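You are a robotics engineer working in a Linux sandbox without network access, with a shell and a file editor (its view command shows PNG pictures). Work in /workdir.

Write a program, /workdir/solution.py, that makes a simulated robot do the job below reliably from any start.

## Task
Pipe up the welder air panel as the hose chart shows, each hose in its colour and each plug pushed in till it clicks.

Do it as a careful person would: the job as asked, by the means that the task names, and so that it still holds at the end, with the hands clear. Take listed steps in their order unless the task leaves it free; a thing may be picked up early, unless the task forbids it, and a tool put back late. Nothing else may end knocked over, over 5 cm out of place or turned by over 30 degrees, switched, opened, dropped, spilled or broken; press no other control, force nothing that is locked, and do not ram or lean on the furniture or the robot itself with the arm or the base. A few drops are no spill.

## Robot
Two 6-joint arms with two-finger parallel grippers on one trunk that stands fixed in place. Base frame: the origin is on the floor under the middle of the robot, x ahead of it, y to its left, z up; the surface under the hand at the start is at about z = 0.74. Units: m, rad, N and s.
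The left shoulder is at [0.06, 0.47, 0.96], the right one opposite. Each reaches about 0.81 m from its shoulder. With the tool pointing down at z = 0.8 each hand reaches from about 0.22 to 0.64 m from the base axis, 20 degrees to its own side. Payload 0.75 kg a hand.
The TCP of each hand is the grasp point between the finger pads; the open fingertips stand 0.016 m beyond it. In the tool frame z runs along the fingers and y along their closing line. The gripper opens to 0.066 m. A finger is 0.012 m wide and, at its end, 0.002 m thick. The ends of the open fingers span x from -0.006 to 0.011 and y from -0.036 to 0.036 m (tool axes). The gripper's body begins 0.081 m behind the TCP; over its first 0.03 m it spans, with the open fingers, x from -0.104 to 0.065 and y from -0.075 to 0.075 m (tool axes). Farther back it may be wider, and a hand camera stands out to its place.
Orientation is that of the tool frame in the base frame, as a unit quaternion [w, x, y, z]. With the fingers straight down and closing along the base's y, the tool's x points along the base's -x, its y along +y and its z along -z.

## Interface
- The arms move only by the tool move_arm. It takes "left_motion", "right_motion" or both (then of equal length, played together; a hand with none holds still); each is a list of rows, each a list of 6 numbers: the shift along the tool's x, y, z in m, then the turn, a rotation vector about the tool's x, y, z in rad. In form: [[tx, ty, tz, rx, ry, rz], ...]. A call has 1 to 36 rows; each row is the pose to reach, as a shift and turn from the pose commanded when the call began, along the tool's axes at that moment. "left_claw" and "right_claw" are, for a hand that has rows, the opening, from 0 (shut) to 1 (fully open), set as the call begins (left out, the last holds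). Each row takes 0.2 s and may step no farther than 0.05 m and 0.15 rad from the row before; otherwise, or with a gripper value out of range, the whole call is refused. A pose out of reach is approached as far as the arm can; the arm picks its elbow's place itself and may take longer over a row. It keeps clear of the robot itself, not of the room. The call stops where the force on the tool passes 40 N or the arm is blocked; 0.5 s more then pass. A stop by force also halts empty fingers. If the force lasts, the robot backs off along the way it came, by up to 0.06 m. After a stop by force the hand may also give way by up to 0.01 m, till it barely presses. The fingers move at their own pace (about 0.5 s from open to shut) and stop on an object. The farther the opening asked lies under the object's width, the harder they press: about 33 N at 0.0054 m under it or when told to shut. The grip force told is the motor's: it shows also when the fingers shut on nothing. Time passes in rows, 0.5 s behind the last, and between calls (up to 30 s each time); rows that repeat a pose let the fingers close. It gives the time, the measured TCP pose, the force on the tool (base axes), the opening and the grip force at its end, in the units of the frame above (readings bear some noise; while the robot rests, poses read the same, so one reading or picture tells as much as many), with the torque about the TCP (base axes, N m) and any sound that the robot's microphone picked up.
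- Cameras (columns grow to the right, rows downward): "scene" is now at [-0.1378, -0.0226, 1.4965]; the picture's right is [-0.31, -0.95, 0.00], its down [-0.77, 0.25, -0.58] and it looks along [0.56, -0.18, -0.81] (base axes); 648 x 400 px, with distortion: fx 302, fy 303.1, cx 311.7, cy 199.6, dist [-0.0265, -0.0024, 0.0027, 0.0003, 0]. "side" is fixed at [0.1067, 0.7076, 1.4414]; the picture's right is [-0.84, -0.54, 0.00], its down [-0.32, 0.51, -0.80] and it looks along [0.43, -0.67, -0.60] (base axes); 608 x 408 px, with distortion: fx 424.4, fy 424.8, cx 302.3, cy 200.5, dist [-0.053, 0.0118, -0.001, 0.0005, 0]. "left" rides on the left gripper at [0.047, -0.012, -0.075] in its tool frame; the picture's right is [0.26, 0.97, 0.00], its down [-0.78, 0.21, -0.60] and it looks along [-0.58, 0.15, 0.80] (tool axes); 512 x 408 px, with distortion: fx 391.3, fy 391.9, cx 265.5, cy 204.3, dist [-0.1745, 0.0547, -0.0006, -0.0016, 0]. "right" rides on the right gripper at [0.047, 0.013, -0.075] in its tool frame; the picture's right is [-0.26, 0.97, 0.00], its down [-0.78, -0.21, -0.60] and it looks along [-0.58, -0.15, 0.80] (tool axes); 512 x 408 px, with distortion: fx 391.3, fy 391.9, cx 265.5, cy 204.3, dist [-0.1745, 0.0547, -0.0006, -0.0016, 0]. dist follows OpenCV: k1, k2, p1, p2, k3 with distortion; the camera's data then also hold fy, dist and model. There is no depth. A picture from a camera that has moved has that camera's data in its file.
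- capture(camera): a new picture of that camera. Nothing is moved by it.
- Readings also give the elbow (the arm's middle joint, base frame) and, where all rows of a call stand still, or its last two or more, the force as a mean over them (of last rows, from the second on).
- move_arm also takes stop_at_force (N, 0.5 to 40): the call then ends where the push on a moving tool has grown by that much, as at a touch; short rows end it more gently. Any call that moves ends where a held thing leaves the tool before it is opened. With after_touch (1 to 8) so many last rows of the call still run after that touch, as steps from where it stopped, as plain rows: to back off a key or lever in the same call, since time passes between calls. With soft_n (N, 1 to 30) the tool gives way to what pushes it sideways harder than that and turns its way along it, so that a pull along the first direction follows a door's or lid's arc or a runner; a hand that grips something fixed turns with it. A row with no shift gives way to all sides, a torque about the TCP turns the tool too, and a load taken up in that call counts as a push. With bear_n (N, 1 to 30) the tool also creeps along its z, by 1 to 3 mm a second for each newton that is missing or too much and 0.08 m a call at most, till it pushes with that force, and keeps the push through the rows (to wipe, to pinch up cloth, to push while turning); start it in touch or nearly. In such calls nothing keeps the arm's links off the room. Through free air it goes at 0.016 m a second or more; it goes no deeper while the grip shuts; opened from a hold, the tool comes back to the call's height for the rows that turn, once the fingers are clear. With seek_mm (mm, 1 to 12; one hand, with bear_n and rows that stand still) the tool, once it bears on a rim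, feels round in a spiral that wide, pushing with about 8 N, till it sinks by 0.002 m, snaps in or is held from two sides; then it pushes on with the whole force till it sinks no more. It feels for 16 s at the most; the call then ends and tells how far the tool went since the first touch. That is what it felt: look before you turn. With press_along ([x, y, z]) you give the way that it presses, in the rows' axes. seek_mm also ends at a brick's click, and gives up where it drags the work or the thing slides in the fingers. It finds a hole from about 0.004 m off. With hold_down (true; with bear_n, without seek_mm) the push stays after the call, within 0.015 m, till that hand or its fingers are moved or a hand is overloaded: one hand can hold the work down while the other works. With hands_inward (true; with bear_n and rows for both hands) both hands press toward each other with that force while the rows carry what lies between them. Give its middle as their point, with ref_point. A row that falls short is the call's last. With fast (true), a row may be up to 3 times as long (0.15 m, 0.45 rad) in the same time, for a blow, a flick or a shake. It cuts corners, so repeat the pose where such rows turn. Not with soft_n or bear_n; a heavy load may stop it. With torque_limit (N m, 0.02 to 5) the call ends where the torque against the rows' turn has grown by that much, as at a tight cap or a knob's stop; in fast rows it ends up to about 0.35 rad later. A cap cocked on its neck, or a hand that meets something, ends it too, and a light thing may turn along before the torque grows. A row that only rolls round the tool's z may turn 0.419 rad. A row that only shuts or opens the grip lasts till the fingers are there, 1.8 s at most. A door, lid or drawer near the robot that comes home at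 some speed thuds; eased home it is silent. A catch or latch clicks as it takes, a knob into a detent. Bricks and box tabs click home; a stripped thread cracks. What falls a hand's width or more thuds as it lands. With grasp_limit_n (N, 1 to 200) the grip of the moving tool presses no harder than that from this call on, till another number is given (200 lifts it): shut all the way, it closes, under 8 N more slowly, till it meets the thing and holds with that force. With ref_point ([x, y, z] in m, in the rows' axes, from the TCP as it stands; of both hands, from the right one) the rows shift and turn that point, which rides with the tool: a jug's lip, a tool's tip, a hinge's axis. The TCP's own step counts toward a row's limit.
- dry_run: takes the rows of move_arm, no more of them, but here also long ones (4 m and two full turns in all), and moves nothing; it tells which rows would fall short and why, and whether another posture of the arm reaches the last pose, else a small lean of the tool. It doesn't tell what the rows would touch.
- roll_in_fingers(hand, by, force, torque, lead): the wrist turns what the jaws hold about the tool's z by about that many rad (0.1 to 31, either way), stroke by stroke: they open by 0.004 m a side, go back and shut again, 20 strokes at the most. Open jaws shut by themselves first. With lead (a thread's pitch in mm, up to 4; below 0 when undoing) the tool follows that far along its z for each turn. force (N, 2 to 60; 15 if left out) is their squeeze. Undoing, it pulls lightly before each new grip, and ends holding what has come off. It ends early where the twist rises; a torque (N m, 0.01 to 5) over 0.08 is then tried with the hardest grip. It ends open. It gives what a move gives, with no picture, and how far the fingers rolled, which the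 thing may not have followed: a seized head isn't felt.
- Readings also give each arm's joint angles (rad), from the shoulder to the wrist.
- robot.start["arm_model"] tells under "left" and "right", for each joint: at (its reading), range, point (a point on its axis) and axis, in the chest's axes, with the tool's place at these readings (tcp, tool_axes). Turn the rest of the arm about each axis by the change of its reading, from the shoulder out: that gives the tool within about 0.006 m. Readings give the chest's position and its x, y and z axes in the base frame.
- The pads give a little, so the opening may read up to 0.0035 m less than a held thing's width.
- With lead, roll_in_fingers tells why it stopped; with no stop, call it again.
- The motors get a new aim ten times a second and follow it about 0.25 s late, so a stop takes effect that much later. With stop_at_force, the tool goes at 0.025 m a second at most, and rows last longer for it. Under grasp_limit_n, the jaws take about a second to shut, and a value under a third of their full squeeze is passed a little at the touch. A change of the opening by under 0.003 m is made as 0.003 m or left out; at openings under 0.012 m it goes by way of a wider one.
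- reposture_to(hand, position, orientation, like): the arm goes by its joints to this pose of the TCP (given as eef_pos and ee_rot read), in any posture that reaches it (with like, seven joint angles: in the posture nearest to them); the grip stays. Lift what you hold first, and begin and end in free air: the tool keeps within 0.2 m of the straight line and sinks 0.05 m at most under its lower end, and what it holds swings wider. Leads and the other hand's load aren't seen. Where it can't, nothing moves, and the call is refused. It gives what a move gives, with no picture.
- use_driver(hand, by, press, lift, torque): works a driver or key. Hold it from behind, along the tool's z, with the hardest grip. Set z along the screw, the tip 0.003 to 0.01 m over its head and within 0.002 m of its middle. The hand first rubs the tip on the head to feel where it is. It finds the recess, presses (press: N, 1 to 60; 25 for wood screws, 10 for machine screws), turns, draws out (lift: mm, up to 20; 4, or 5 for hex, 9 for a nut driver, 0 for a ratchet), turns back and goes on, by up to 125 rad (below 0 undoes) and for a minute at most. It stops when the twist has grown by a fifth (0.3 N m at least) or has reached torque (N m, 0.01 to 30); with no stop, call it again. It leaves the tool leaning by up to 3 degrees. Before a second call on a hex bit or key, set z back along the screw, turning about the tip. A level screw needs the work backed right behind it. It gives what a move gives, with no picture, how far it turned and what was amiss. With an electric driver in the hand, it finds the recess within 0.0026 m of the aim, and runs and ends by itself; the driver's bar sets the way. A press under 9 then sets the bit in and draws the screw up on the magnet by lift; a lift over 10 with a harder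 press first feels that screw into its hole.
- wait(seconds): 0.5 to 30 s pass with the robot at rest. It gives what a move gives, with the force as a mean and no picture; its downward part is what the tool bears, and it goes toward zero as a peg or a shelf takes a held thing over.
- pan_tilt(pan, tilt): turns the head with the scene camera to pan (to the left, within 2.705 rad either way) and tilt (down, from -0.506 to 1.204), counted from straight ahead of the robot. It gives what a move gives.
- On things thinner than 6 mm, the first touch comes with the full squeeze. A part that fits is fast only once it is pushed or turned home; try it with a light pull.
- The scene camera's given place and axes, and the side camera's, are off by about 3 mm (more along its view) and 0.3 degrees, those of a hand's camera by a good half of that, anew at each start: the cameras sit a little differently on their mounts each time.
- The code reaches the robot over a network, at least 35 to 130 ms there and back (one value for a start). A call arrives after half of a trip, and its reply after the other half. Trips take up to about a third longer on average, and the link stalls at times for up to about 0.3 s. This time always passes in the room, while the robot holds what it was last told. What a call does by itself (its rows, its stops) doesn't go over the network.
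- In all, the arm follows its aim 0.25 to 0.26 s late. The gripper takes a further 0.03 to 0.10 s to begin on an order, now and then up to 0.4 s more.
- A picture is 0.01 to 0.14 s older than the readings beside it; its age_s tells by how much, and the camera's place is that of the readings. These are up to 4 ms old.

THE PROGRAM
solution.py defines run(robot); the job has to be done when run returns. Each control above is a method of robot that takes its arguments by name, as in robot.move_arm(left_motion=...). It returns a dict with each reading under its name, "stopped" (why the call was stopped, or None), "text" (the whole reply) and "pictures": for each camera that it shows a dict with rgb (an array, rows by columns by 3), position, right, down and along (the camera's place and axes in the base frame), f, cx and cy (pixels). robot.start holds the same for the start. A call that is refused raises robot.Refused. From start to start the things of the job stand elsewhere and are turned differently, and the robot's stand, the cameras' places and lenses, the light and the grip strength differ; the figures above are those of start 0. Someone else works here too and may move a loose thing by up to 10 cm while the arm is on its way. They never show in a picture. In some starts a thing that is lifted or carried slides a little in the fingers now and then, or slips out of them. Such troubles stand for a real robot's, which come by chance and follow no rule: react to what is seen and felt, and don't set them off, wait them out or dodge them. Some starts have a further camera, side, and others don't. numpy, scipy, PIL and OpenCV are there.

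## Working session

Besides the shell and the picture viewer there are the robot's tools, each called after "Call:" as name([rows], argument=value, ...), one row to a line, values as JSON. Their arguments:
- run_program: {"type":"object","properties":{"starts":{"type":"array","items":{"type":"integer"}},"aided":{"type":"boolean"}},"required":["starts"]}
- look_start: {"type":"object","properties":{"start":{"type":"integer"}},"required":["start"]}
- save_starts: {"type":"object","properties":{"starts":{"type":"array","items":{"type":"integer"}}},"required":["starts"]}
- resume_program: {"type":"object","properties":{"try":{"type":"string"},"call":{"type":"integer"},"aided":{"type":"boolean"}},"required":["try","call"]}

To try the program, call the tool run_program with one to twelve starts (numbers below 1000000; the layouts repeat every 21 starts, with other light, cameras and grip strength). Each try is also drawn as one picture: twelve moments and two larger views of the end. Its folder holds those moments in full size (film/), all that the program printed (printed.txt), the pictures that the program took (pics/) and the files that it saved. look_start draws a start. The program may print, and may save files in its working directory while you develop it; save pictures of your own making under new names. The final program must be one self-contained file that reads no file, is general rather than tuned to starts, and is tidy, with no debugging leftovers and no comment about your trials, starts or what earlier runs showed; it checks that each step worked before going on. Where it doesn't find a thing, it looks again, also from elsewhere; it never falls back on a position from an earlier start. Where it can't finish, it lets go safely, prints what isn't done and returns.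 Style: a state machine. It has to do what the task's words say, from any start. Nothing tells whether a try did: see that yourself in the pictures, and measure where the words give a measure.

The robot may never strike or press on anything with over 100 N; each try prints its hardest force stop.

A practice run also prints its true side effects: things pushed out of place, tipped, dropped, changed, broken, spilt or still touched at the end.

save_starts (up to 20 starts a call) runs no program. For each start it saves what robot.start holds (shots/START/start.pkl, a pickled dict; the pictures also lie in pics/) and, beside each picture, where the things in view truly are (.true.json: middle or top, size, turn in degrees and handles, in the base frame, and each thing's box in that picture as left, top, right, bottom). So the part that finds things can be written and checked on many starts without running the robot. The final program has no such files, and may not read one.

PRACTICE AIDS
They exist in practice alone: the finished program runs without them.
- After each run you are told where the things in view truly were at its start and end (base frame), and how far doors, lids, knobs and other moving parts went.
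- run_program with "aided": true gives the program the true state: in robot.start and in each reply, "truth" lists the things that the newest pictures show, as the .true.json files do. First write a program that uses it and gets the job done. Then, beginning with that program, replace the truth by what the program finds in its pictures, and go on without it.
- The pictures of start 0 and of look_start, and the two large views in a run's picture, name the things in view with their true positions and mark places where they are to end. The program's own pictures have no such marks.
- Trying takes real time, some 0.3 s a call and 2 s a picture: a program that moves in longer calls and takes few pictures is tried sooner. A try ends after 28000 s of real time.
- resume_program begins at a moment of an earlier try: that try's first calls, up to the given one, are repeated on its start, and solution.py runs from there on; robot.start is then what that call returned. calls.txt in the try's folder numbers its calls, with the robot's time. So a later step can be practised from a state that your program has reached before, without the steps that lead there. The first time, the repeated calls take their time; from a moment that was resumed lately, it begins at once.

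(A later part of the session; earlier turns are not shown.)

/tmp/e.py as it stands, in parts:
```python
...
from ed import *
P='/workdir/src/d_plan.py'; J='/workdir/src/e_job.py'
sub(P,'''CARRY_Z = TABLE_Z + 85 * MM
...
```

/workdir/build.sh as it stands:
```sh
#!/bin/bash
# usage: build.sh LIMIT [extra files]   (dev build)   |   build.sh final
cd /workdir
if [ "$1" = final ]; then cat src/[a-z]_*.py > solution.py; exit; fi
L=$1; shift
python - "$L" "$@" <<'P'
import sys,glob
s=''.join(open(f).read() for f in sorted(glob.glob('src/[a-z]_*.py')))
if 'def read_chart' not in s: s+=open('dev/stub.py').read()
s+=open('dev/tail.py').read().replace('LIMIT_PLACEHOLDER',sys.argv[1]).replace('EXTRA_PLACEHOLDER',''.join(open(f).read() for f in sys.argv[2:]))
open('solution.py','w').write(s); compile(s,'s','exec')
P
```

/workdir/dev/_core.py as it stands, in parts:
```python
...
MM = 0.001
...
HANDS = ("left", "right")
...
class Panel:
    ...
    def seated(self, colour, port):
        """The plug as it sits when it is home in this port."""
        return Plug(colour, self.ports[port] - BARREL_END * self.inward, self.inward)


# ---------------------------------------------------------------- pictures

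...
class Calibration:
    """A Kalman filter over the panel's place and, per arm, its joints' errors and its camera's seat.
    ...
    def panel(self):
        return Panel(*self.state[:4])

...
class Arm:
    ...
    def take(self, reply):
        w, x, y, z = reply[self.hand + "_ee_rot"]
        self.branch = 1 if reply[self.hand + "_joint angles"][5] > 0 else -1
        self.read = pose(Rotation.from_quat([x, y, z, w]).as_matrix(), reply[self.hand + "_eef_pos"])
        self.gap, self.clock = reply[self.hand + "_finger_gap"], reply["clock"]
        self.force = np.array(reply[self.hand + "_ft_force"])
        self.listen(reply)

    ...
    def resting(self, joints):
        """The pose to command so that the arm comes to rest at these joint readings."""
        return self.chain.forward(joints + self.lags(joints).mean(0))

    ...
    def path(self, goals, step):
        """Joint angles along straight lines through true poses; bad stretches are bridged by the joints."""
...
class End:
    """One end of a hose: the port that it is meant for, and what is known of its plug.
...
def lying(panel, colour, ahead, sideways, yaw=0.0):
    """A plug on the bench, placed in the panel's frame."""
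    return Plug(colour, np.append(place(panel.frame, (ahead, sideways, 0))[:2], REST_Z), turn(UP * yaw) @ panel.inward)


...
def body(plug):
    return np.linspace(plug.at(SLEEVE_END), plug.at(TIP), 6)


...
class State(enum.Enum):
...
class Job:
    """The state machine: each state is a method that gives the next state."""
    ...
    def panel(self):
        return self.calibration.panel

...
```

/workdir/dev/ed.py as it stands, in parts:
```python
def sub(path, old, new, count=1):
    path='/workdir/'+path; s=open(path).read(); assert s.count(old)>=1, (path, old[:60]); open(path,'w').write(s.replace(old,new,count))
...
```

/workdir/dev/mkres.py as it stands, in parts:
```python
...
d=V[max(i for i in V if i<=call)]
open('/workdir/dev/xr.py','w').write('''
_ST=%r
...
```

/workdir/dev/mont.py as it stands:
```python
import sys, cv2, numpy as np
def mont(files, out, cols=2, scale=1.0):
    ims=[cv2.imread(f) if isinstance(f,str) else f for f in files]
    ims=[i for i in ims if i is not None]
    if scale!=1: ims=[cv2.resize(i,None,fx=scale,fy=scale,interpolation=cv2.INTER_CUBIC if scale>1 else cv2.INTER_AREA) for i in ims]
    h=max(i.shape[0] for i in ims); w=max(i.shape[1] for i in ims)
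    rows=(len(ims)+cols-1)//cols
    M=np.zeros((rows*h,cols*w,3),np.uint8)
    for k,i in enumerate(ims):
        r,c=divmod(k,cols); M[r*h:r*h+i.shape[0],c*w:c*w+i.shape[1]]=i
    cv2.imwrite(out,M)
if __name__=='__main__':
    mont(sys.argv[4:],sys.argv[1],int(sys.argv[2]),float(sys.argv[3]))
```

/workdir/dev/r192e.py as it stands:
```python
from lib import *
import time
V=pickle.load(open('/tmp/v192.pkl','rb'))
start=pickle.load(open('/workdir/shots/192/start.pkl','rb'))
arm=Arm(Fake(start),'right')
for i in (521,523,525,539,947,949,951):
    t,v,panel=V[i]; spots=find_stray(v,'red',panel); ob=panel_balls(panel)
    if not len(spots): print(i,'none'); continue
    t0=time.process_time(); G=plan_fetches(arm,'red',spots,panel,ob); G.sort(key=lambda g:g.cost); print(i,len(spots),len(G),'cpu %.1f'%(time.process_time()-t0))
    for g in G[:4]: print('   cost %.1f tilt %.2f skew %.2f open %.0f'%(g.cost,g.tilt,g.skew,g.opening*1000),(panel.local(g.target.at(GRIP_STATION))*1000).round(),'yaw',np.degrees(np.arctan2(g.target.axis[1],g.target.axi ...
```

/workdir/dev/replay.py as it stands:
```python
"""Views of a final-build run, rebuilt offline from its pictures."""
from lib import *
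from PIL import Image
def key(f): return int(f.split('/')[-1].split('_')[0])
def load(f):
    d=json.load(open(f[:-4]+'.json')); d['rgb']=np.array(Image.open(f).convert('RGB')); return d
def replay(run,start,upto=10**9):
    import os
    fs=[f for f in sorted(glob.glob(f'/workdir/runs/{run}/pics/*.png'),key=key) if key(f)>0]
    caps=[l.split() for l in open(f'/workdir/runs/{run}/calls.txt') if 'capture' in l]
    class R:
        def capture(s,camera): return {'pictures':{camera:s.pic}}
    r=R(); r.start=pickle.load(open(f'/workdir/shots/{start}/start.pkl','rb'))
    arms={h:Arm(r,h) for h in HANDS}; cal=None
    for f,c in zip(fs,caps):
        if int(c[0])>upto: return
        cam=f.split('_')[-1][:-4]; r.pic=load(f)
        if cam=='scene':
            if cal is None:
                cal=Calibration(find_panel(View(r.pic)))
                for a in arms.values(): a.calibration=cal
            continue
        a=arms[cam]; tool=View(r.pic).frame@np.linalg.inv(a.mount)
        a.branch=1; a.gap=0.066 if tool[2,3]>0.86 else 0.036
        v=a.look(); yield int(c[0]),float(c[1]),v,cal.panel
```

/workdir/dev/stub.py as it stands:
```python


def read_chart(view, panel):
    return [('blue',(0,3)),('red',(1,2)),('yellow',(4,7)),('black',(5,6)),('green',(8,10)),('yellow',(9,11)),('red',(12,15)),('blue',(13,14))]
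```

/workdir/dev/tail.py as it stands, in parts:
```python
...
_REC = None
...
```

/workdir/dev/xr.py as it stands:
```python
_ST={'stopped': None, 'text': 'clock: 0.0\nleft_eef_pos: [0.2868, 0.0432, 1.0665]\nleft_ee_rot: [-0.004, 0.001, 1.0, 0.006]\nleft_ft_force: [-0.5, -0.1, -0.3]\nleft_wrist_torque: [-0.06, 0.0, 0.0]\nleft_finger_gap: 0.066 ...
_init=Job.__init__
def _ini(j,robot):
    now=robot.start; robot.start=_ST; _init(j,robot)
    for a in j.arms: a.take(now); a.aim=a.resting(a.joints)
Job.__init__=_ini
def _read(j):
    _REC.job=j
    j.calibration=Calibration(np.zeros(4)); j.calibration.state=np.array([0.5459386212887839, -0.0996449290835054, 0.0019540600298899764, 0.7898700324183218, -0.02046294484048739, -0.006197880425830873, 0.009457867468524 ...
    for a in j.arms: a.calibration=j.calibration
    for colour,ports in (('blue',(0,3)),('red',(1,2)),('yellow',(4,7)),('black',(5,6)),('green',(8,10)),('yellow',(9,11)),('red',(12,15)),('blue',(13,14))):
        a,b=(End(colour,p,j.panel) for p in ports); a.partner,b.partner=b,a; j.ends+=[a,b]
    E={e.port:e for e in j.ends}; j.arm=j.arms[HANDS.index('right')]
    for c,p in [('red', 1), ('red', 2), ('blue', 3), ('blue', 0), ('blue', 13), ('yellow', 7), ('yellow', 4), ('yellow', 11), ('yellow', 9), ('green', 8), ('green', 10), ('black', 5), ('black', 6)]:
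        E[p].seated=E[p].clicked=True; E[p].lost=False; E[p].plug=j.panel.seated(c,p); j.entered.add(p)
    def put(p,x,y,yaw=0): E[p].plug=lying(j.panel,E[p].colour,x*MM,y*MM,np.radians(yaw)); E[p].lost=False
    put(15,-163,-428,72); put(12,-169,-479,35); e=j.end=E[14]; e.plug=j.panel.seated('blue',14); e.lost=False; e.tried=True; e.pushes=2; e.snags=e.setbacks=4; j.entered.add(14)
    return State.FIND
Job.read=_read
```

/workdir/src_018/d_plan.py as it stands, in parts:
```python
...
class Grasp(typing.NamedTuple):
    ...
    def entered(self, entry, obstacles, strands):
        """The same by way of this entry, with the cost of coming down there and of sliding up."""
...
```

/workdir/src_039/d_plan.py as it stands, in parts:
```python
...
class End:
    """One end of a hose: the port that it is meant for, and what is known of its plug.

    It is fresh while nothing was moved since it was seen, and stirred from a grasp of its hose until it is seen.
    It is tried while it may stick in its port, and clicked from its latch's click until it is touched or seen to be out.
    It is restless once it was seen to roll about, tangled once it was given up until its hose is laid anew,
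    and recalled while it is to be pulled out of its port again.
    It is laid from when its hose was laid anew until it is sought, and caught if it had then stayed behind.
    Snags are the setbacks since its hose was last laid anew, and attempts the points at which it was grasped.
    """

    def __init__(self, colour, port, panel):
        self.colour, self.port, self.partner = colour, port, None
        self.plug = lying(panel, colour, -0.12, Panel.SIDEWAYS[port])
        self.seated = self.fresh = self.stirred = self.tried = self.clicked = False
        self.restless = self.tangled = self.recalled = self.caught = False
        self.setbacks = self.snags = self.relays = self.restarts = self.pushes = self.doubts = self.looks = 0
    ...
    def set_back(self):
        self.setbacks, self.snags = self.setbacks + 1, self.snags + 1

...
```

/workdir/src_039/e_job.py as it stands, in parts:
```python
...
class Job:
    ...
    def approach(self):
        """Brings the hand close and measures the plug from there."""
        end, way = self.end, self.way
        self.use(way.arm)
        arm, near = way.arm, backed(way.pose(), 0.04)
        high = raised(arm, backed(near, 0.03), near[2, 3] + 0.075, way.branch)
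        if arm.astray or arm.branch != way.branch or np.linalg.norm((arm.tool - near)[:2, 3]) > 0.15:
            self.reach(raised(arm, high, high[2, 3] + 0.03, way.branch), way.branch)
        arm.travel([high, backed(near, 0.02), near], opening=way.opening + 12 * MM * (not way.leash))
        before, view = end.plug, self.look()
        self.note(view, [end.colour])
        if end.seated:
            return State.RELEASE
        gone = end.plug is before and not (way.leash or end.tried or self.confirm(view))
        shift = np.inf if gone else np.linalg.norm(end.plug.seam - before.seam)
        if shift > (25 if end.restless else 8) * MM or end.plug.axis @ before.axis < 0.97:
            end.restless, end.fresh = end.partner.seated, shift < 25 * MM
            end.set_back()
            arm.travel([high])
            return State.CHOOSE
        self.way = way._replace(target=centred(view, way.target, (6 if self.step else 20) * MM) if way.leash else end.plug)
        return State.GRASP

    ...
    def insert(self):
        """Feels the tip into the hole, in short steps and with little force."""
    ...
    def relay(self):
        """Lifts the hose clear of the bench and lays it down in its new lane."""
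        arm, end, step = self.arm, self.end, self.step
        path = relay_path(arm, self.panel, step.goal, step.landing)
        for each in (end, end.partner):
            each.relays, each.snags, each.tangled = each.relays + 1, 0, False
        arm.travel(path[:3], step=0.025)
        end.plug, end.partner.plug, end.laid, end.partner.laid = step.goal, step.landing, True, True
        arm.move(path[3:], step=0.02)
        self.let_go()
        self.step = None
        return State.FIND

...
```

```bash
cd /workdir/dev; sed -i "s#P='/workdir/src/d_plan.py'; J='/workdir/src/e_job.py'#P='src/d_plan.py'; J='src/e_job.py'#" /tmp/e.py; python /tmp/e.py && python r192e.py; awk 'length>130' ../src/*.py
```

```text
521 none
523 22 3300 cpu 1.0
   cost 0.0 tilt 0.00 skew 0.00 open 44 [-188. -510.  -42.] yaw 120.0
   cost 0.0 tilt 0.00 skew 0.00 open 44 [-188. -510.  -42.] yaw -60.0
   cost 0.3 tilt 0.00 skew 0.00 open 44 [-176. -524.  -42.] yaw -36.0
   cost 0.5 tilt 0.00 skew 0.00 open 44 [-190. -492.  -42.] yaw 72.0
525 8 1200 cpu 0.4
   cost 0.0 tilt 0.00 skew 0.00 open 44 [-188. -512.  -42.] yaw 120.0
   cost 0.0 tilt 0.00 skew 0.00 open 44 [-188. -512.  -42.] yaw -60.0
   cost 0.1 tilt 0.00 skew 0.00 open 44 [-192. -500.  -42.] yaw 96.0
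   cost 0.1 tilt 0.00 skew 0.00 open 44 [-192. -500.  -42.] yaw -84.0
539 23 3450 cpu 1.0
   cost 0.0 tilt 0.00 skew 0.00 open 44 [-182. -482.  -42.] yaw 120.0
   cost 0.0 tilt 0.00 skew 0.00 open 44 [-182. -482.  -42.] yaw -60.0
   cost 0.3 tilt 0.00 skew 0.00 open 44 [-184. -470.  -42.] yaw 84.0
   cost 0.3 tilt 0.00 skew 0.00 open 44 [-184. -470.  -42.] yaw -96.0
947 14 2100 cpu 0.4
   cost 9.4 tilt 0.70 skew 0.00 open 44 [ 162. -416.  -42.] yaw 48.0
   cost 10.6 tilt 0.85 skew 0.00 open 44 [ 162. -416.  -42.] yaw 48.0
   cost 10.9 tilt 0.70 skew 0.00 open 27 [ 162. -416.  -42.] yaw 48.0
   cost 11.4 tilt 0.55 skew 0.75 open 53 [ 174. -458.  -42.] yaw -36.0
949 16 2400 cpu 0.4
   cost 10.3 tilt 0.70 skew -0.40 open 49 [ 158. -422.  -42.] yaw 72.0
   cost 11.2 tilt 0.55 skew 0.75 open 53 [ 176. -460.  -42.] yaw -36.0
   cost 11.7 tilt 0.85 skew -0.40 open 49 [ 158. -422.  -42.] yaw 72.0
   cost 11.8 tilt 0.70 skew -0.40 open 32 [ 158. -422.  -42.] yaw 72.0
951 15 2250 cpu 0.4
   cost 16.2 tilt 0.70 skew -0.75 open 53 [ 156. -430.  -42.] yaw 96.0
   cost 16.7 tilt 0.70 skew 0.75 open 53 [ 208. -488.  -42.] yaw -36.0
   cost 17.4 tilt 0.85 skew -0.75 open 53 [ 156. -430.  -42.] yaw 96.0
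   cost 17.7 tilt 0.70 skew -0.75 open 36 [ 156. -430.  -42.] yaw 96.0
```

```bash
cd /workdir/dev; cat > mkres2.py <<'E'
from lib import *
import replay as RP
import _core
run,start,call=sys.argv[1],int(sys.argv[2]),int(sys.argv[3]); hand,seated,body=sys.argv[4],eval(sys.argv[5]),sys.argv[6]
cals=[]; ini=Calibration.__init__
def keep(s,p): ini(s,p); cals.append(s)
Calibration.__init__=keep
for r in RP.replay(run,start,call): pass
st=dict(pickle.load(open(f'/workdir/shots/{start}/start.pkl','rb'))); st['pictures']={c:dict(p,rgb=np.zeros((8,8,3),np.uint8).tolist()) for c,p in st['pictures'].items()}
st=json.loads(json.dumps(st,default=lambda a:np.asarray(a).tolist()))
open('/workdir/dev/xr.py','w').write('''
_ST=%r
_init=Job.__init__
def _ini(j,robot):
    now=robot.start; robot.start=_ST; _init(j,robot)
    for a in j.arms: a.take(now); a.aim=a.resting(a.joints)
Job.__init__=_ini
def _read(j):
    _REC.job=j
    j.calibration=Calibration(np.zeros(4)); j.calibration.state=np.array(%r); j.calibration.spread*=0.05
    for a in j.arms: a.calibration=j.calibration
    for colour,ports in (('blue',(0,3)),('red',(1,2)),('yellow',(4,7)),('black',(5,6)),('green',(8,10)),('yellow',(9,11)),('red',(12,15)),('blue',(13,14))):
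        a,b=(End(colour,p,j.panel) for p in ports); a.partner,b.partner=b,a; j.ends+=[a,b]
    E={e.port:e for e in j.ends}; j.arm=j.arms[HANDS.index(%r)]
    for p in %r:
        E[p].seated=E[p].clicked=True; E[p].lost=False; E[p].plug=j.panel.seated(E[p].colour,p); j.entered.add(p)
    def put(p,x,y,yaw=0): E[p].plug=lying(j.panel,E[p].colour,x*MM,y*MM,np.radians(yaw)); E[p].lost=False
%s
Job.read=_read
Job.inspect=lambda j: State.FINISH
'''%(st,cals[0].state.tolist(),hand,seated,'\n'.join('    '+l for l in body.split('\n'))))
print(cals[0].state.round(4))
E
grep -n "^9[0-5][0-9] " ../runs/041_start192/calls.txt | sed -n '10,55p' | cut -d: -f2 | paste - - - - ; python - <<'E'
import glob
def key(f): return int(f.split('/')[-1].split('_')[0])
fs=[f for f in sorted(glob.glob('/workdir/runs/041_start192/pics/*.png'),key=key) if key(f)>0]
caps=[l.split() for l in open('/workdir/runs/041_start192/calls.txt') if 'capture' in l]
print([(c[0],f.split('_')[-1][0]) for f,c in zip(fs,caps) if 890<int(c[0])<960])
E
time python mkres2.py 041_start192 192 944 right "[p for p in range(16) if p not in (12,15)]" "j.end=E[15]; return State.SEEK"; cd ..; ./build.sh 32 dev/xr.py
```

```text
909 1294.6 s move_arm	910 1295.8 s move_arm	911 1295.8 s capture	912 1297.0 s move_arm
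913 1297.0 s capture	914 1299.1 s move_arm	915 1299.2 s capture	916 1301.8 s move_arm
917 1303.0 s move_arm	918 1303.1 s capture	919 1305.2 s move_arm	920 1305.3 s capture
921 1308.1 s move_arm	922 1309.7 s move_arm	923 1309.8 s capture	924 1311.3 s move_arm
925 1311.5 s capture	926 1314.0 s move_arm	927 1314.1 s capture	928 1316.8 s move_arm
929 1318.0 s move_arm	930 1318.0 s capture	931 1320.4 s move_arm	932 1320.5 s capture
933 1323.3 s move_arm	934 1324.9 s move_arm	935 1325.0 s capture	936 1326.9 s move_arm
937 1327.0 s capture	938 1329.3 s move_arm	939 1329.4 s capture	940 1332.0 s move_arm
941 1333.4 s move_arm	942 1333.5 s capture	943 1335.6 s move_arm	944 1335.7 s capture
945 1338.5 s move_arm	946 1339.8 s move_arm	947 1339.8 s capture	948 1341.0 s move_arm
949 1341.1 s capture	950 1343.2 s move_arm	951 1343.3 s capture	952 1345.9 s move_arm
953 1347.1 s move_arm	954 1347.2 s capture		
[('892', 'l'), ('896', 'l'), ('911', 'r'), ('913', 'r'), ('915', 'r'), ('918', 'l'), ('920', 'l'), ('923', 'r'), ('925', 'r'), ('927', 'r'), ('930', 'l'), ('932', 'l'), ('935', 'r'), ('937', 'r'), ('939', 'r'), ('942', 'l'), ('944', 'l'), ('947', 'r'), ('949', 'r'), ('951', 'r'), ('954', 'l'), ('956', 'l'), ('959', 'r')]
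[ 0.5568  0.0036  0.0023  0.79    0.0115  0.0019 -0.0009 -0.0428 -0.0379 -0.0609 -0.      0.      0.      0.      0.      0.      0.0002  0.0003  0.0007 -0.0003 -0.0025
  0.0002  0.0054  0.0052 -0.0078 -0.0047 -0.0315  0.0098 -0.     -0.      0.     -0.      0.      0.      0.0003  0.0005 -0.0003 -0.0006  0.0016  0.    ]
real	0m13.647s
user	0m13.439s
sys	0m0.284s
```

```bash
cd /workdir/dev; python mkres2.py 041_start192 192 911 right "[p for p in range(16) if p not in (12,15)]" "j.end=E[15]; return State.SEEK" >/dev/null; cd ..; ./build.sh 32 dev/xr.py
```

```text
(no output)
```

Call:
resume_program(try="041_start192", call=911)

```text
start 192: the program ran to its end; ended at 1409 s after 93 calls; force stops 8, the hardest at 40 N; side effects: none; picture: runs/043_start192/film.png
truly, at the start (base frame, m): blue air hose middle [0.349, 0.272, 0.744]; blue hose plug middle [0.462, 0.258, 0.748], turned -109.0 degrees; blue hose plug middle [0.447, 0.213, 0.748], turned -109.0 degrees; red air hose middle [0.386, 0.437, 0.744]; red hose plug middle [0.496, 0.411, 0.748], turned -116.0 degrees; red hose plug middle [0.476, 0.368, 0.748], turned -116.0 degrees; yellow air hose middle [0.304, 0.117, 0.744]; yellow hose plug middle [0.41, 0.156, 0.748], turned -82.0 degrees; yellow hose plug middle [0.416, 0.109, 0.748], turned -82.0 degrees; black air hose middle [0.361, -0.022, 0.747]; black hose plug middle [0.473, -0.021, 0.748], turned -104.0 degrees; black hose plug middle [0.461, -0.068, 0.748], turned -104.0 degrees; green air hose middle [0.38, 0.101, 0.747]; green hose plug middle [0.49, 0.11, 0.748], turned -95.0 degrees; green hose plug middle [0.486, 0.062, 0.748], turned -95.0 degrees; yellow air hose middle [0.3, -0.203, 0.744]
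truly, at the end (base frame, m): blue air hose middle [0.442, 0.283, 0.776]; blue hose plug middle [0.538, 0.213, 0.79], turned -90.0 degrees; blue hose plug middle [0.538, 0.351, 0.79], turned -89.0 degrees; red air hose middle [0.429, 0.273, 0.776]; red hose plug middle [0.538, 0.309, 0.79], turned -90.0 degrees; red hose plug middle [0.538, 0.255, 0.79], turned -90.0 degrees; yellow air hose middle [0.447, 0.095, 0.784]; yellow hose plug middle [0.539, 0.021, 0.79], turned -90.0 degrees; yellow hose plug middle [0.539, 0.171, 0.79], turned -89.0 degrees; black air hose middle [0.432, 0.085, 0.772]; black hose plug middle [0.539, 0.117, 0.79], turned -91.0 degrees; black hose plug middle [0.539, 0.063, 0.79], turned -90.0 degrees; green air hose middle [0.439, -0.067, 0.782]; green hose plug middle [0.538, -0.117, 0.79], turned -90.0 degrees; green hose plug middle [0.538, -0.021, 0.79], turned -89.0 degrees; yellow air hose middle [0.432, -0.117, 0.772]
ALL seated 16 setbacks 1 clock 1409 real 127
```

```bash
cd /workdir; grep -v "push tip\|feel err" runs/043_start192/trace.txt | cut -c1-190 | head -70
```

```text
SEEK red15 t=1296 #0 
    #1 reposture_to  
    move r [349 -512 930] err [-0.6 1.2 -0.7] F [0 1 -6] gap 66.0 q [-0.14 -0.12 2.16 0.00 1.14 -0.23]
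  #3 look rings [] 
      strays 16 from [156 -524] to [254 -402]
APPROACH red15 t=1298 #3 
    move r [685 -450 894] err [-2.8 -1.6 -2.2] F [-14 3 -0] gap 66.0 q [-0.15 0.78 1.07 0.70 1.02 -1.29]
    move r [698 -436 789] err [-2.5 0.1 -2.4] F [-14 2 4] gap 44.0 q [-0.12 1.00 1.03 0.79 0.88 -1.42]
  #6 look rings [] 
GRASP red15 t=1304 #6 r b1 tilt 0.70 roll 0.00 skew 0.0 open 44 cost 9.2 at [166 -410 8]/48/0 s0.00 leash 1
    move r [708 -423 770] err [-1.4 0.0 -1.5] F [-14 0 4] gap 44.0 q [-0.09 1.07 0.94 0.77 0.86 -1.38]
    grip gap 4.8 force 33.5
DRAG red15 t=1311 #14 
    move r [326 -463 762] err [2.0 1.1 3.3] F [1 -1 4] gap 4.8 q [0.02 0.25 2.44 0.00 0.47 -0.82]
    grip gap 23.8 force 0.1
    move r [327 -462 880] err [0.5 -0.0 -0.4] F [-0 0 -6] gap 23.8 q [0.03 -0.10 2.34 0.00 0.93 -0.82]
FIND red15 t=1320 #17 
    move r [348 -448 911] err [-1.4 -0.0 -0.3] F [-6 -1 -2] gap 66.0 q [0.07 -0.10 2.21 0.01 1.07 0.20]
  #19 look rings [] 
       12 red [-50 -531 8]/-4/2 s1.00  
      *15 red [-47 -457 8]/4/2 s0.97  
CHOOSE  t=1322 #19 
PLAN red15 t=1322 #19 
APPROACH red15 t=1322 #19 
    #20 reposture_to  
    move r [426 -459 887] err [0.2 0.4 0.6] F [2 0 5] gap 66.0 q [-0.01 -0.03 2.64 -0.14 -0.39 0.07]
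    move r [465 -457 782] err [-1.7 0.3 1.5] F [-5 -1 5] gap 39.0 q [0.01 0.45 2.48 -0.07 -0.65 0.01]
  #23 look rings [] 
       12 red [-50 -530 8]/-4/1 s0.88  
      *15 red [-45 -457 8]/3/2 s0.90  
GRASP red15 t=1329 #23 r b-1 tilt 0.85 roll 0.00 skew 0.0 open 27 cost 4.5 at [-45 -457 8]/3/2 s0.90 land [-63 -471 8]/-38/0 s0.00 over 1
    move r [486 -455 767] err [0.1 1.0 0.4] F [-5 -1 4] gap 27.0 q [0.02 0.54 2.38 -0.04 -0.64 0.01]
    grip gap 14.6 force 32.9
CARRY red15 t=1337 #31 
    move r [487 -341 806] err [-0.8 -0.7 0.5] F [-5 -2 4] gap 14.6 q [0.47 0.43 2.26 0.97 -0.48 -0.66]
  #33 look rings [] held [2.8 1.5 -3.7] pitch 2.0 yaw -0.3 s 0.71 tip [-32.9 6.4 5.6]
ALIGN red15 t=1342 #33 roll -0.12
    move r [501 -345 803] err [-0.4 -0.0 -0.0] F [-6 -1 4] gap 14.6 q [0.45 0.47 2.23 0.89 -0.51 -0.61]
  #37 look rings [] held [3.0 1.5 -4.0] pitch 2.0 yaw -0.3 s 0.70 tip [-9.0 1.3 1.3]
INSERT red15 t=1348 #40 
    move r [520 -346 797] err [-0.1 -0.1 -0.1] F [-3 -3 -1] gap 14.8 q [0.41 0.51 2.16 0.90 -0.47 -0.65]
ALIGN red15 t=1351 #44 roll -0.12
    move r [501 -345 803] err [0.1 0.3 -0.5] F [-6 -2 3] gap 14.8 q [0.45 0.47 2.23 0.89 -0.51 -0.61]
  #48 look rings [] held [2.6 1.5 -3.0] pitch 0.7 yaw -0.0 s 0.68 tip [-8.9 1.6 2.5]
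INSERT red15 t=1357 #51 
PUSH red15 t=1360 #55 
    #58 move_arm  heard: snap
RELEASE red15 t=1365 #58 
    move r [535 -350 800] err [-0.1 -0.1 -0.1] F [4 1 -7] gap 14.6 q [0.39 0.53 2.12 0.87 -0.46 -0.65]
    grip gap 23.6 force 0.1
    move r [504 -347 880] err [-0.9 1.7 -1.3] F [-0 1 -5] gap 23.6 q [0.44 0.24 2.22 1.27 -0.39 -1.05]
CHOOSE  t=1369 #61 
FIND red12 t=1369 #61 
    #62 reposture_to  
    move r [389 -424 911] err [0.4 -0.6 0.1] F [-0 -0 -7] gap 65.8 q [0.13 0.04 2.05 0.00 1.10 0.13]
  #64 look rings [] 
      *12 red [-84 -497 7]/-51/0 s0.98  
CHOOSE  t=1373 #64 
PLAN red12 t=1373 #64 
APPROACH red12 t=1373 #64 
    move r [453 -468 793] err [-0.4 1.4 -0.1] F [-6 0 4] gap 38.8 q [0.25 0.39 2.17 -1.04 0.62 2.02]
  #66 look rings [] 
      *12 red [-83 -498 7]/-50/-0 s0.95  
GRASP red12 t=1379 #66 r b1 tilt 0.55 roll 0.00 skew 0.0 open 27 cost 0.0 at [-83 -498 7]/-50/-0 s0.95
    move r [462 -480 772] err [0.5 0.5 1.2] F [-6 0 3] gap 26.8 q [0.20 0.46 2.14 -1.11 0.57 2.05]
    grip gap 14.4 force 32.7
CARRY red12 t=1386 #74 
    move r [489 -204 808] err [-1.2 -1.8 -0.8] F [-6 -5 2] gap 14.4 q [0.68 0.53 1.82 -0.78 0.52 1.31]
  #76 look rings [12] held [-0.9 1.4 -0.0] pitch -0.9 yaw 0.6 s 0.74 tip [-28.9 6.1 6.4]
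ALIGN red12 t=1391 #76 roll 0.00
```

View /workdir/runs/043_start192/film.png

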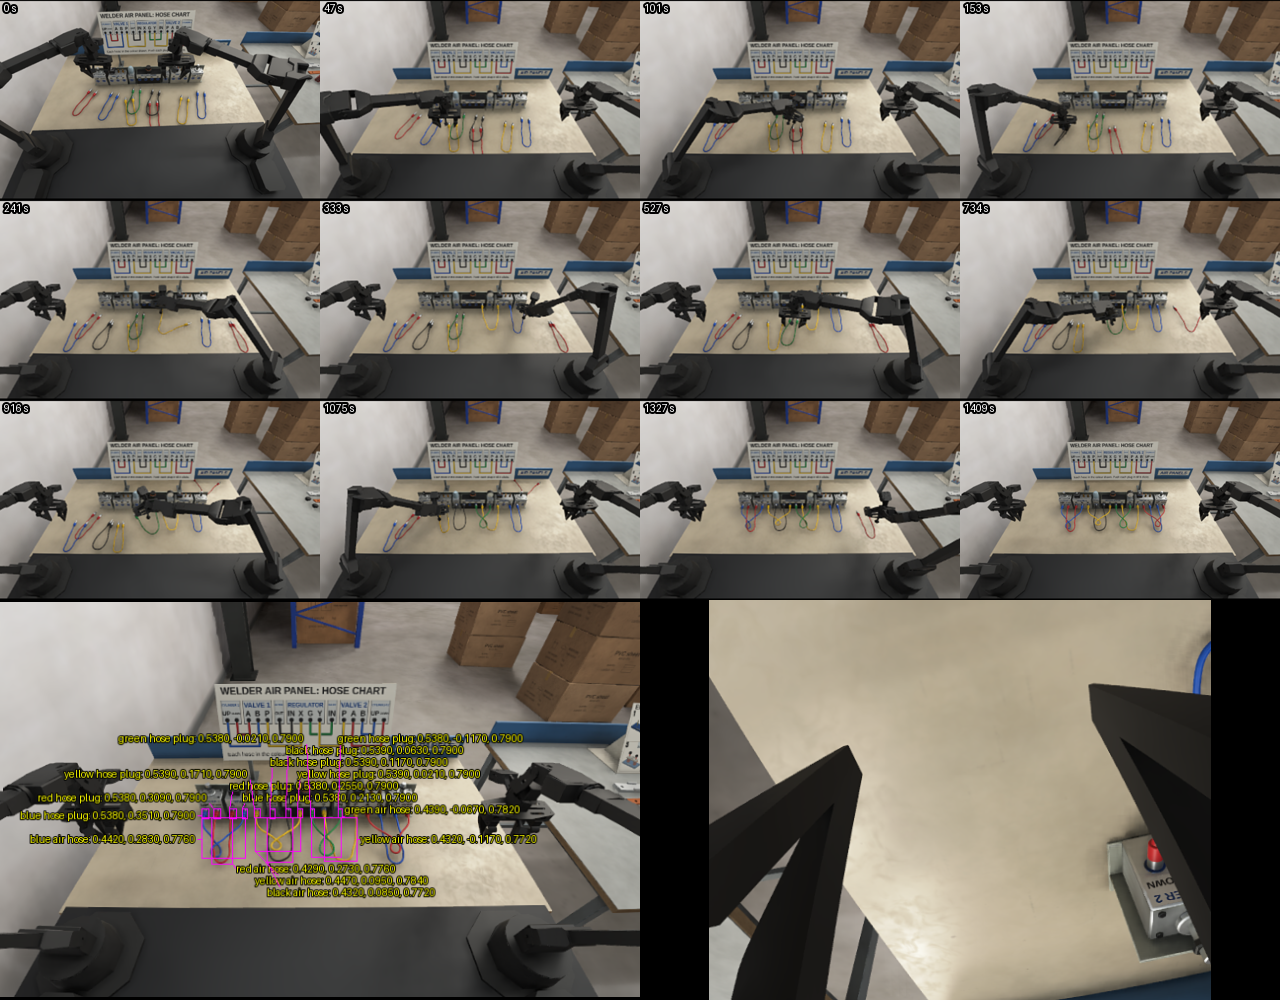

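```bash
cd /workdir/dev; python mkres2.py 041_start192 192 537 right "[p for p in range(16) if p not in (12,15)]" "put(15,-60,-560); put(12,0,-430); E[15].lost=E[15].strayed=True; E[15].set_back(); return State.CHOOSE" >/dev/null; cd ..; ./build.sh 32 dev/xr.py
```

```text
(no output)
```

Call:
resume_program(try="041_start192", call=537)

```text
start 192: the program ran to its end; ended at 1071 s after 194 calls; force stops 3, the hardest at 40 N; side effects: none; picture: runs/044_start192/film.png
truly, at the start (base frame, m): blue air hose middle [0.349, 0.272, 0.744]; blue hose plug middle [0.462, 0.258, 0.748], turned -109.0 degrees; blue hose plug middle [0.447, 0.213, 0.748], turned -109.0 degrees; red air hose middle [0.386, 0.437, 0.744]; red hose plug middle [0.496, 0.411, 0.748], turned -116.0 degrees; red hose plug middle [0.476, 0.368, 0.748], turned -116.0 degrees; yellow air hose middle [0.304, 0.117, 0.744]; yellow hose plug middle [0.41, 0.156, 0.748], turned -82.0 degrees; yellow hose plug middle [0.416, 0.109, 0.748], turned -82.0 degrees; black air hose middle [0.361, -0.022, 0.747]; black hose plug middle [0.473, -0.021, 0.748], turned -104.0 degrees; black hose plug middle [0.461, -0.068, 0.748], turned -104.0 degrees; green air hose middle [0.38, 0.101, 0.747]; green hose plug middle [0.49, 0.11, 0.748], turned -95.0 degrees; green hose plug middle [0.486, 0.062, 0.748], turned -95.0 degrees; yellow air hose middle [0.3, -0.203, 0.744]
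truly, at the end (base frame, m): blue air hose middle [0.308, 0.489, 0.747]; blue hose plug middle [0.423, 0.516, 0.748], turned -91.0 degrees; blue hose plug middle [0.414, 0.44, 0.748], turned -102.0 degrees; red air hose middle [0.386, 0.438, 0.744]; red hose plug middle [0.497, 0.413, 0.748], turned -116.0 degrees; red hose plug middle [0.476, 0.368, 0.748], turned -115.0 degrees; yellow air hose middle [0.301, 0.206, 0.744]; yellow hose plug middle [0.41, 0.227, 0.748], turned -91.0 degrees; yellow hose plug middle [0.411, 0.195, 0.748], turned -84.0 degrees; black air hose middle [0.315, 0.31, 0.744]; black hose plug middle [0.425, 0.285, 0.748], turned -116.0 degrees; black hose plug middle [0.41, 0.27, 0.748], turned -101.0 degrees; green air hose middle [0.414, 0.075, 0.745]; green hose plug middle [0.509, 0.132, 0.748], turned -72.0 degrees; green hose plug middle [0.528, 0.083, 0.748], turned -71.0 degrees; yellow air hose middle [0.431, -0.117, 0.775]
ALL seated 16 setbacks 6 clock 1071 real 290
```

```bash
cd /workdir; grep -v "push tip\|feel err\|    move [rl] " runs/044_start192/trace.txt | cut -c1-170 | head -120
```

```text
CHOOSE  t=826 #0 
SEEK red15 t=826 #0 
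    #1 reposture_to  
  #3 look rings [] 
      strays 23 from [-174 -542] to [-12 -442]
APPROACH red15 t=830 #3 
  #5 look rings [] 
GRASP red15 t=837 #5 r b1 tilt 0.00 roll 0.00 skew 0.0 open 44 cost 0.0 at [-177 -474 8]/120/0 s0.00 leash 1
    grip gap 0.0 force 23.8
grasp, red plug for port 16: the fingers closed to 0.0 mm
RECOVER red15 t=845 #14 
    grip gap 24.0 force 0.0
CHOOSE  t=849 #16 
SEEK red15 t=849 #16 
  #18 look rings [] 
      strays 22 from [42 -546] to [200 -404]
APPROACH red15 t=853 #18 
  #21 look rings [] 
GRASP red15 t=858 #21 r b1 tilt 0.30 roll 0.00 skew 0.4 open 49 cost 4.7 at [102 -500 8]/-36/0 s0.00 leash 1
    grip gap 0.0 force 26.2
grasp, red plug for port 16: the fingers closed to 0.0 mm
RECOVER red15 t=865 #29 
    grip gap 24.0 force 0.0
CHOOSE  t=868 #31 
SEEK red15 t=868 #31 
  #34 look rings [] 
      strays 13 from [158 -526] to [256 -402]
APPROACH red15 t=872 #34 
  #37 look rings [] 
GRASP red15 t=877 #37 r b1 tilt 0.70 roll 0.00 skew 0.0 open 44 cost 9.8 at [167 -407 8]/48/0 s0.00 leash 1
    grip gap 4.8 force 33.1
DRAG red15 t=884 #45 
    grip gap 23.8 force 0.1
FIND red15 t=893 #48 
  #50 look rings [] 
       12 red [-46 -467 8]/-0/2 s0.99  
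      *15 red [-49 -525 8]/-5/2 s0.98  
CHOOSE  t=896 #50 
FIND red15 t=896 #50 
  #52 look rings [] 
      *15 red [-46 -467 8]/0/2 s0.99  
       12 red [-49 -525 8]/-5/2 s0.97  
CHOOSE  t=898 #52 
PLAN red15 t=898 #52 
APPROACH red15 t=898 #52 
    #53 reposture_to  
  #56 look rings [] 
      *15 red [-43 -467 8]/-0/2 s0.87  
       12 red [-49 -525 8]/-6/1 s0.91  
GRASP red15 t=905 #56 r b-1 tilt 0.85 roll 0.00 skew 0.0 open 27 cost 4.7 at [-43 -467 8]/-0/2 s0.87 land [-63 -471 8]/-38/0 s0.00 over 1
    grip gap 14.6 force 32.8
CARRY red15 t=912 #63 
  #65 look rings [] held [2.1 1.3 -2.4] pitch 1.1 yaw -0.0 s 0.68 tip [-29.7 6.2 5.8]
ALIGN red15 t=915 #65 roll -0.12
  #69 look rings [] held [2.0 1.3 -2.3] pitch 0.8 yaw -0.3 s 0.76 tip [-8.9 1.7 1.9]
INSERT red15 t=921 #72 
ALIGN red15 t=925 #77 roll -0.12
  #81 look rings [] held [2.7 1.4 -3.4] pitch 0.7 yaw -0.6 s 0.68 tip [-10.4 0.8 1.3]
INSERT red15 t=931 #84 
PUSH red15 t=934 #88 
    #90 move_arm  heard: snap
RELEASE red15 t=938 #90 
    grip gap 23.8 force 0.0
CHOOSE  t=942 #93 
FIND red12 t=942 #93 
    #94 reposture_to  
  #96 look rings [] 
      *12 red [-76 -501 7]/-47/0 s0.97  
CHOOSE  t=946 #96 
PLAN red12 t=946 #96 
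RECALL red12 t=946 #96 
CHOOSE  t=946 #96 
FIND red15 t=946 #96 
  #98 look rings [] 
      NOTE port 15 red depth 0.4 s0.83
      *15 red [-12 -352 50]/1/0 s0.83  
       12 red [-76 -501 8]/-46/1 s1.00  
CHOOSE  t=949 #98 
PLAN red15 t=949 #98 
APPROACH red15 t=949 #98 
  #100 look rings [] 
      NOTE port 15 red depth 0.4 s0.83
      *15 red [-12 -351 49]/0/-0 s0.83  
GRASP red15 t=953 #100 r b1 tilt 0.55 roll -0.24 skew 0.0 open 27 cost 1.2 at [-12 -351 49]/0/-0 s0.83 RECALLED
    grip gap 14.8 force 33.4
UNPLUG red15 t=959 #106 
    #110 move_arm  heard: pop
SET_DOWN red15 t=963 #110 
    grip gap 23.8 force 0.1
    laid [-130 -356 8]/0/0 s0.00
CHOOSE  t=970 #113 
FIND red15 t=970 #113 
  #115 look rings [12, 15] 
      NOTE port 15 red none
      *15 red [-126 -353 8]/6/3 s0.97  
       12 red [-129 -441 8]/-10/2 s0.95  
CHOOSE  t=972 #115 
PLAN red15 t=972 #115 
APPROACH red15 t=972 #115 
  #117 look rings [] 
      NOTE port 15 red none
      *15 red [-126 -353 8]/5/2 s0.95  
GRASP red15 t=975 #117 r b1 tilt 0.00 roll 0.00 skew 0.0 open 27 cost 0.0 at [-126 -353 8]/5/2 s0.95 leash 103 land [-140 -512 8]/0/0 s0.00 over 0
    grip gap 4.2 force 32.9
RELAY red15 t=982 #125 
    grip gap 24.2 force 0.0
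FIND red15 t=995 #129 
  #131 look rings [] 
      NOTE port 15 red none
      *15 red [-131 -484 8]/-0/3 s0.99  
       12 red [-131 -530 8]/2/2 s0.96  
CHOOSE  t=996 #131 
PLAN red15 t=996 #131 
APPROACH red15 t=996 #131 
    #132 reposture_to  
  #135 look rings [] 
      NOTE port 15 red none
      *15 red [-129 -485 8]/-1/2 s0.91  
       12 red [-131 -531 9]/-0/-0 s0.92  
GRASP red15 t=1002 #135 r b-1 tilt 0.75 roll 0.00 skew 0.0 open 27 cost 4.0 at [-129 -485 8]/-1/2 s0.91 land [-63 -471 8]/-38/0 s0.00 over 1
```

View /workdir/runs/044_start192/film.png

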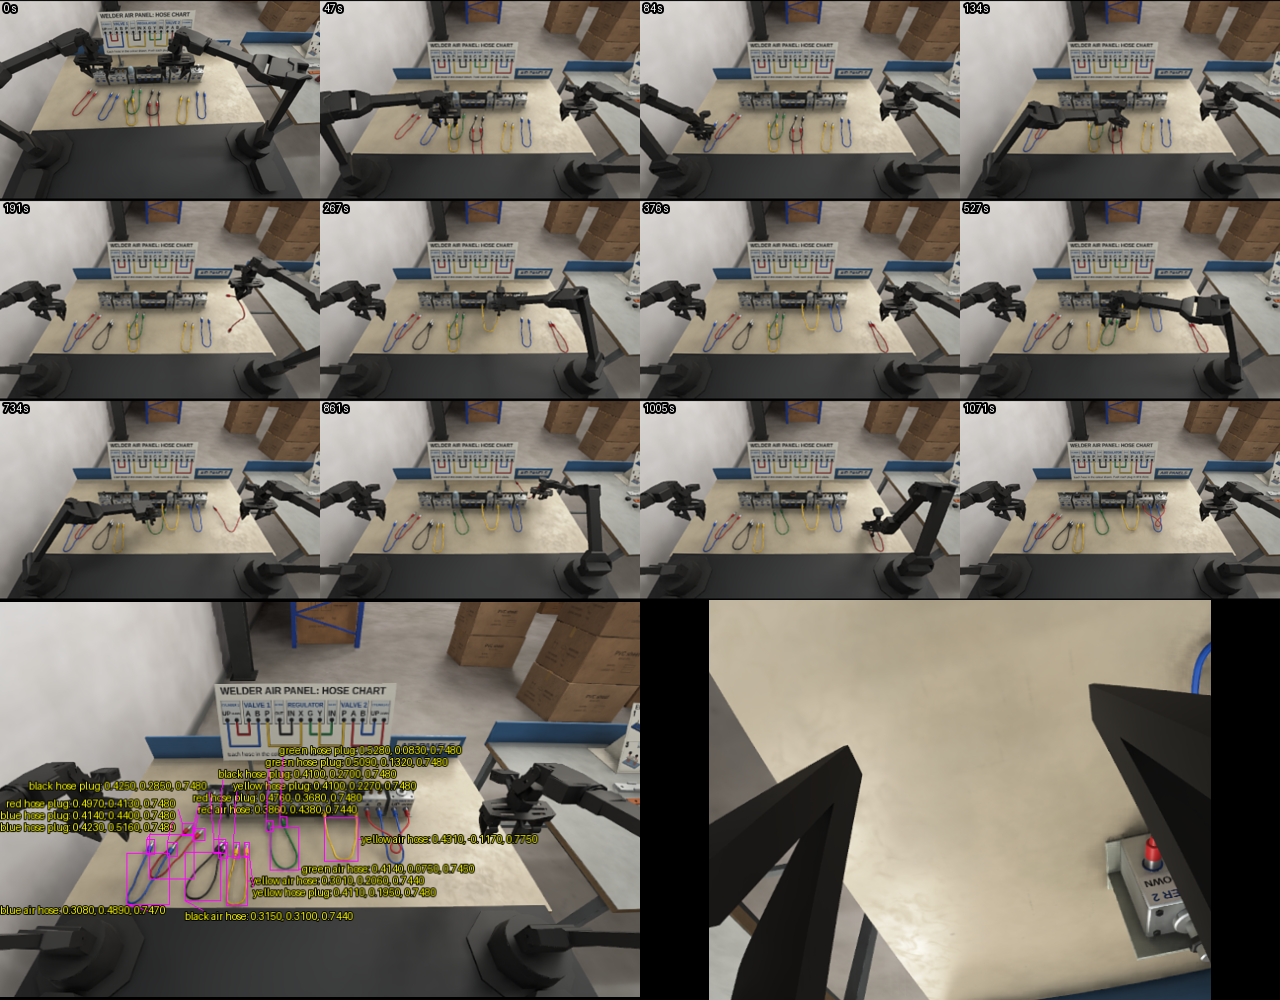

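```bash
cd /workdir/dev; cat > /tmp/e.py <<'E'
import sys; sys.path.insert(0,'/workdir/dev')
from ed import *
P='src/d_plan.py'; J='src/e_job.py'
sub(J,'''        for each in (end, end.partner):
            each.plug, each.lost, each.strayed = lying(panel, end.colour, -0.1, arm.side * 0.48), True, False
        end.set_back()
''','''        end.set_back()
        for each in (end, end.partner):
            each.plug = lying(panel, end.colour, -0.1, arm.side * 0.48)
            each.lost, each.strayed, each.snags = True, False, 0
''')
sub(P,'''Snags are the setbacks since its hose was last laid anew,''','''Snags are the setbacks since its hose was last fetched or laid anew,''')
E
python /tmp/e.py; cd ..; awk 'length>130' src/*.py; diff -r src src_039; ./build.sh 32; cp -r src src_045
```

```text
diff -r src/d_plan.py src_039/d_plan.py
12,14d11
< # The tilts, skews and openings with which a hose is taken: behind its plug, and when it has strayed, perhaps far off.
< LEASH_HOLDS = (0, 0.25, 0.5), (0, -0.4, 0.4), (GRIP_OPENING, HOSE_OPENING)
< FETCH_HOLDS = (0, 0.3, 0.55, 0.7, 0.85), (0, -0.4, 0.4, -0.75, 0.75), (WIDE_OPENING, GRIP_OPENING, HOSE_OPENING)
197c194
< def leashes(arm, colour, spot, cost, leash, holds, obstacles):
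---
> def leashes(arm, colour, spot, cost, leash, openings, obstacles):
199c196
<     axis, (tilts, skews, openings) = heading(spot[3]), holds
---
>     axis = heading(spot[3])
204c201
<             for tilt, skew, (rank, opening) in itertools.product(tilts, skews, enumerate(openings))]
---
>             for tilt, skew, (rank, opening) in itertools.product((0, 0.25, 0.5), (0, -0.4, 0.4), enumerate(openings))]
214c211,212
<         grasps += leashes(arm, plug.colour, strand[index - 1], doubt, along + GRIP_STATION - BOOT_END, LEASH_HOLDS, obstacles)
---
>         grasps += leashes(arm, plug.colour, strand[index - 1], doubt, along + GRIP_STATION - BOOT_END,
>                           (GRIP_OPENING, HOSE_OPENING), obstacles)
222,223c220,221
<     return [grasp for spot, cost in zip(spots, costs - costs.min()) for flip in (0, np.pi)
<             for grasp in leashes(arm, colour, spot + [0, 0, 0, flip], cost, MM, FETCH_HOLDS, obstacles)]
---
>     return [grasp for spot, cost in zip(spots, costs - costs.min()) for flip in (0, np.pi) for grasp in
>             leashes(arm, colour, spot + [0, 0, 0, flip], cost, MM, (WIDE_OPENING, GRIP_OPENING, HOSE_OPENING), obstacles)]
281,282c279
<     It is strayed from when its hose was seen beside the panel until that is fetched or sought again.
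<     Snags are the setbacks since its hose was last fetched or laid anew, and attempts the points at which it was grasped.
---
>     Snags are the setbacks since its hose was last laid anew, and attempts the points at which it was grasped.
289c286
<         self.restless = self.tangled = self.recalled = self.caught = self.strayed = False
---
>         self.restless = self.tangled = self.recalled = self.caught = False
diff -r src/e_job.py src_039/e_job.py
309c309
<         """Picks the next end: that of a hose that is begun, was just laid anew or strays, else the first of the best plan."""
---
>         """Picks the next end: that of a hose that is begun or was just laid anew, else the first of the best plan."""
311c311
<         begun = [end for end in ends if end.tried or end.laid or end.strayed or not end.partner.waiting]
---
>         begun = [end for end in ends if end.tried or end.laid or not end.partner.waiting]
324,325d323
<         if self.end.strayed:
<             return State.SEEK
347c345
<         end.laid, end.strayed, end.lost = False, False, True
---
>         end.laid, end.lost = False, True
360d357
<                 end.strayed = True
553d549
<         end.set_back()
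555,556c551,552
<             each.plug = lying(panel, end.colour, -0.1, arm.side * 0.48)
<             each.lost, each.strayed, each.snags = True, False, 0
---
>             each.plug, each.lost = lying(panel, end.colour, -0.1, arm.side * 0.48), True
>         end.set_back()
```

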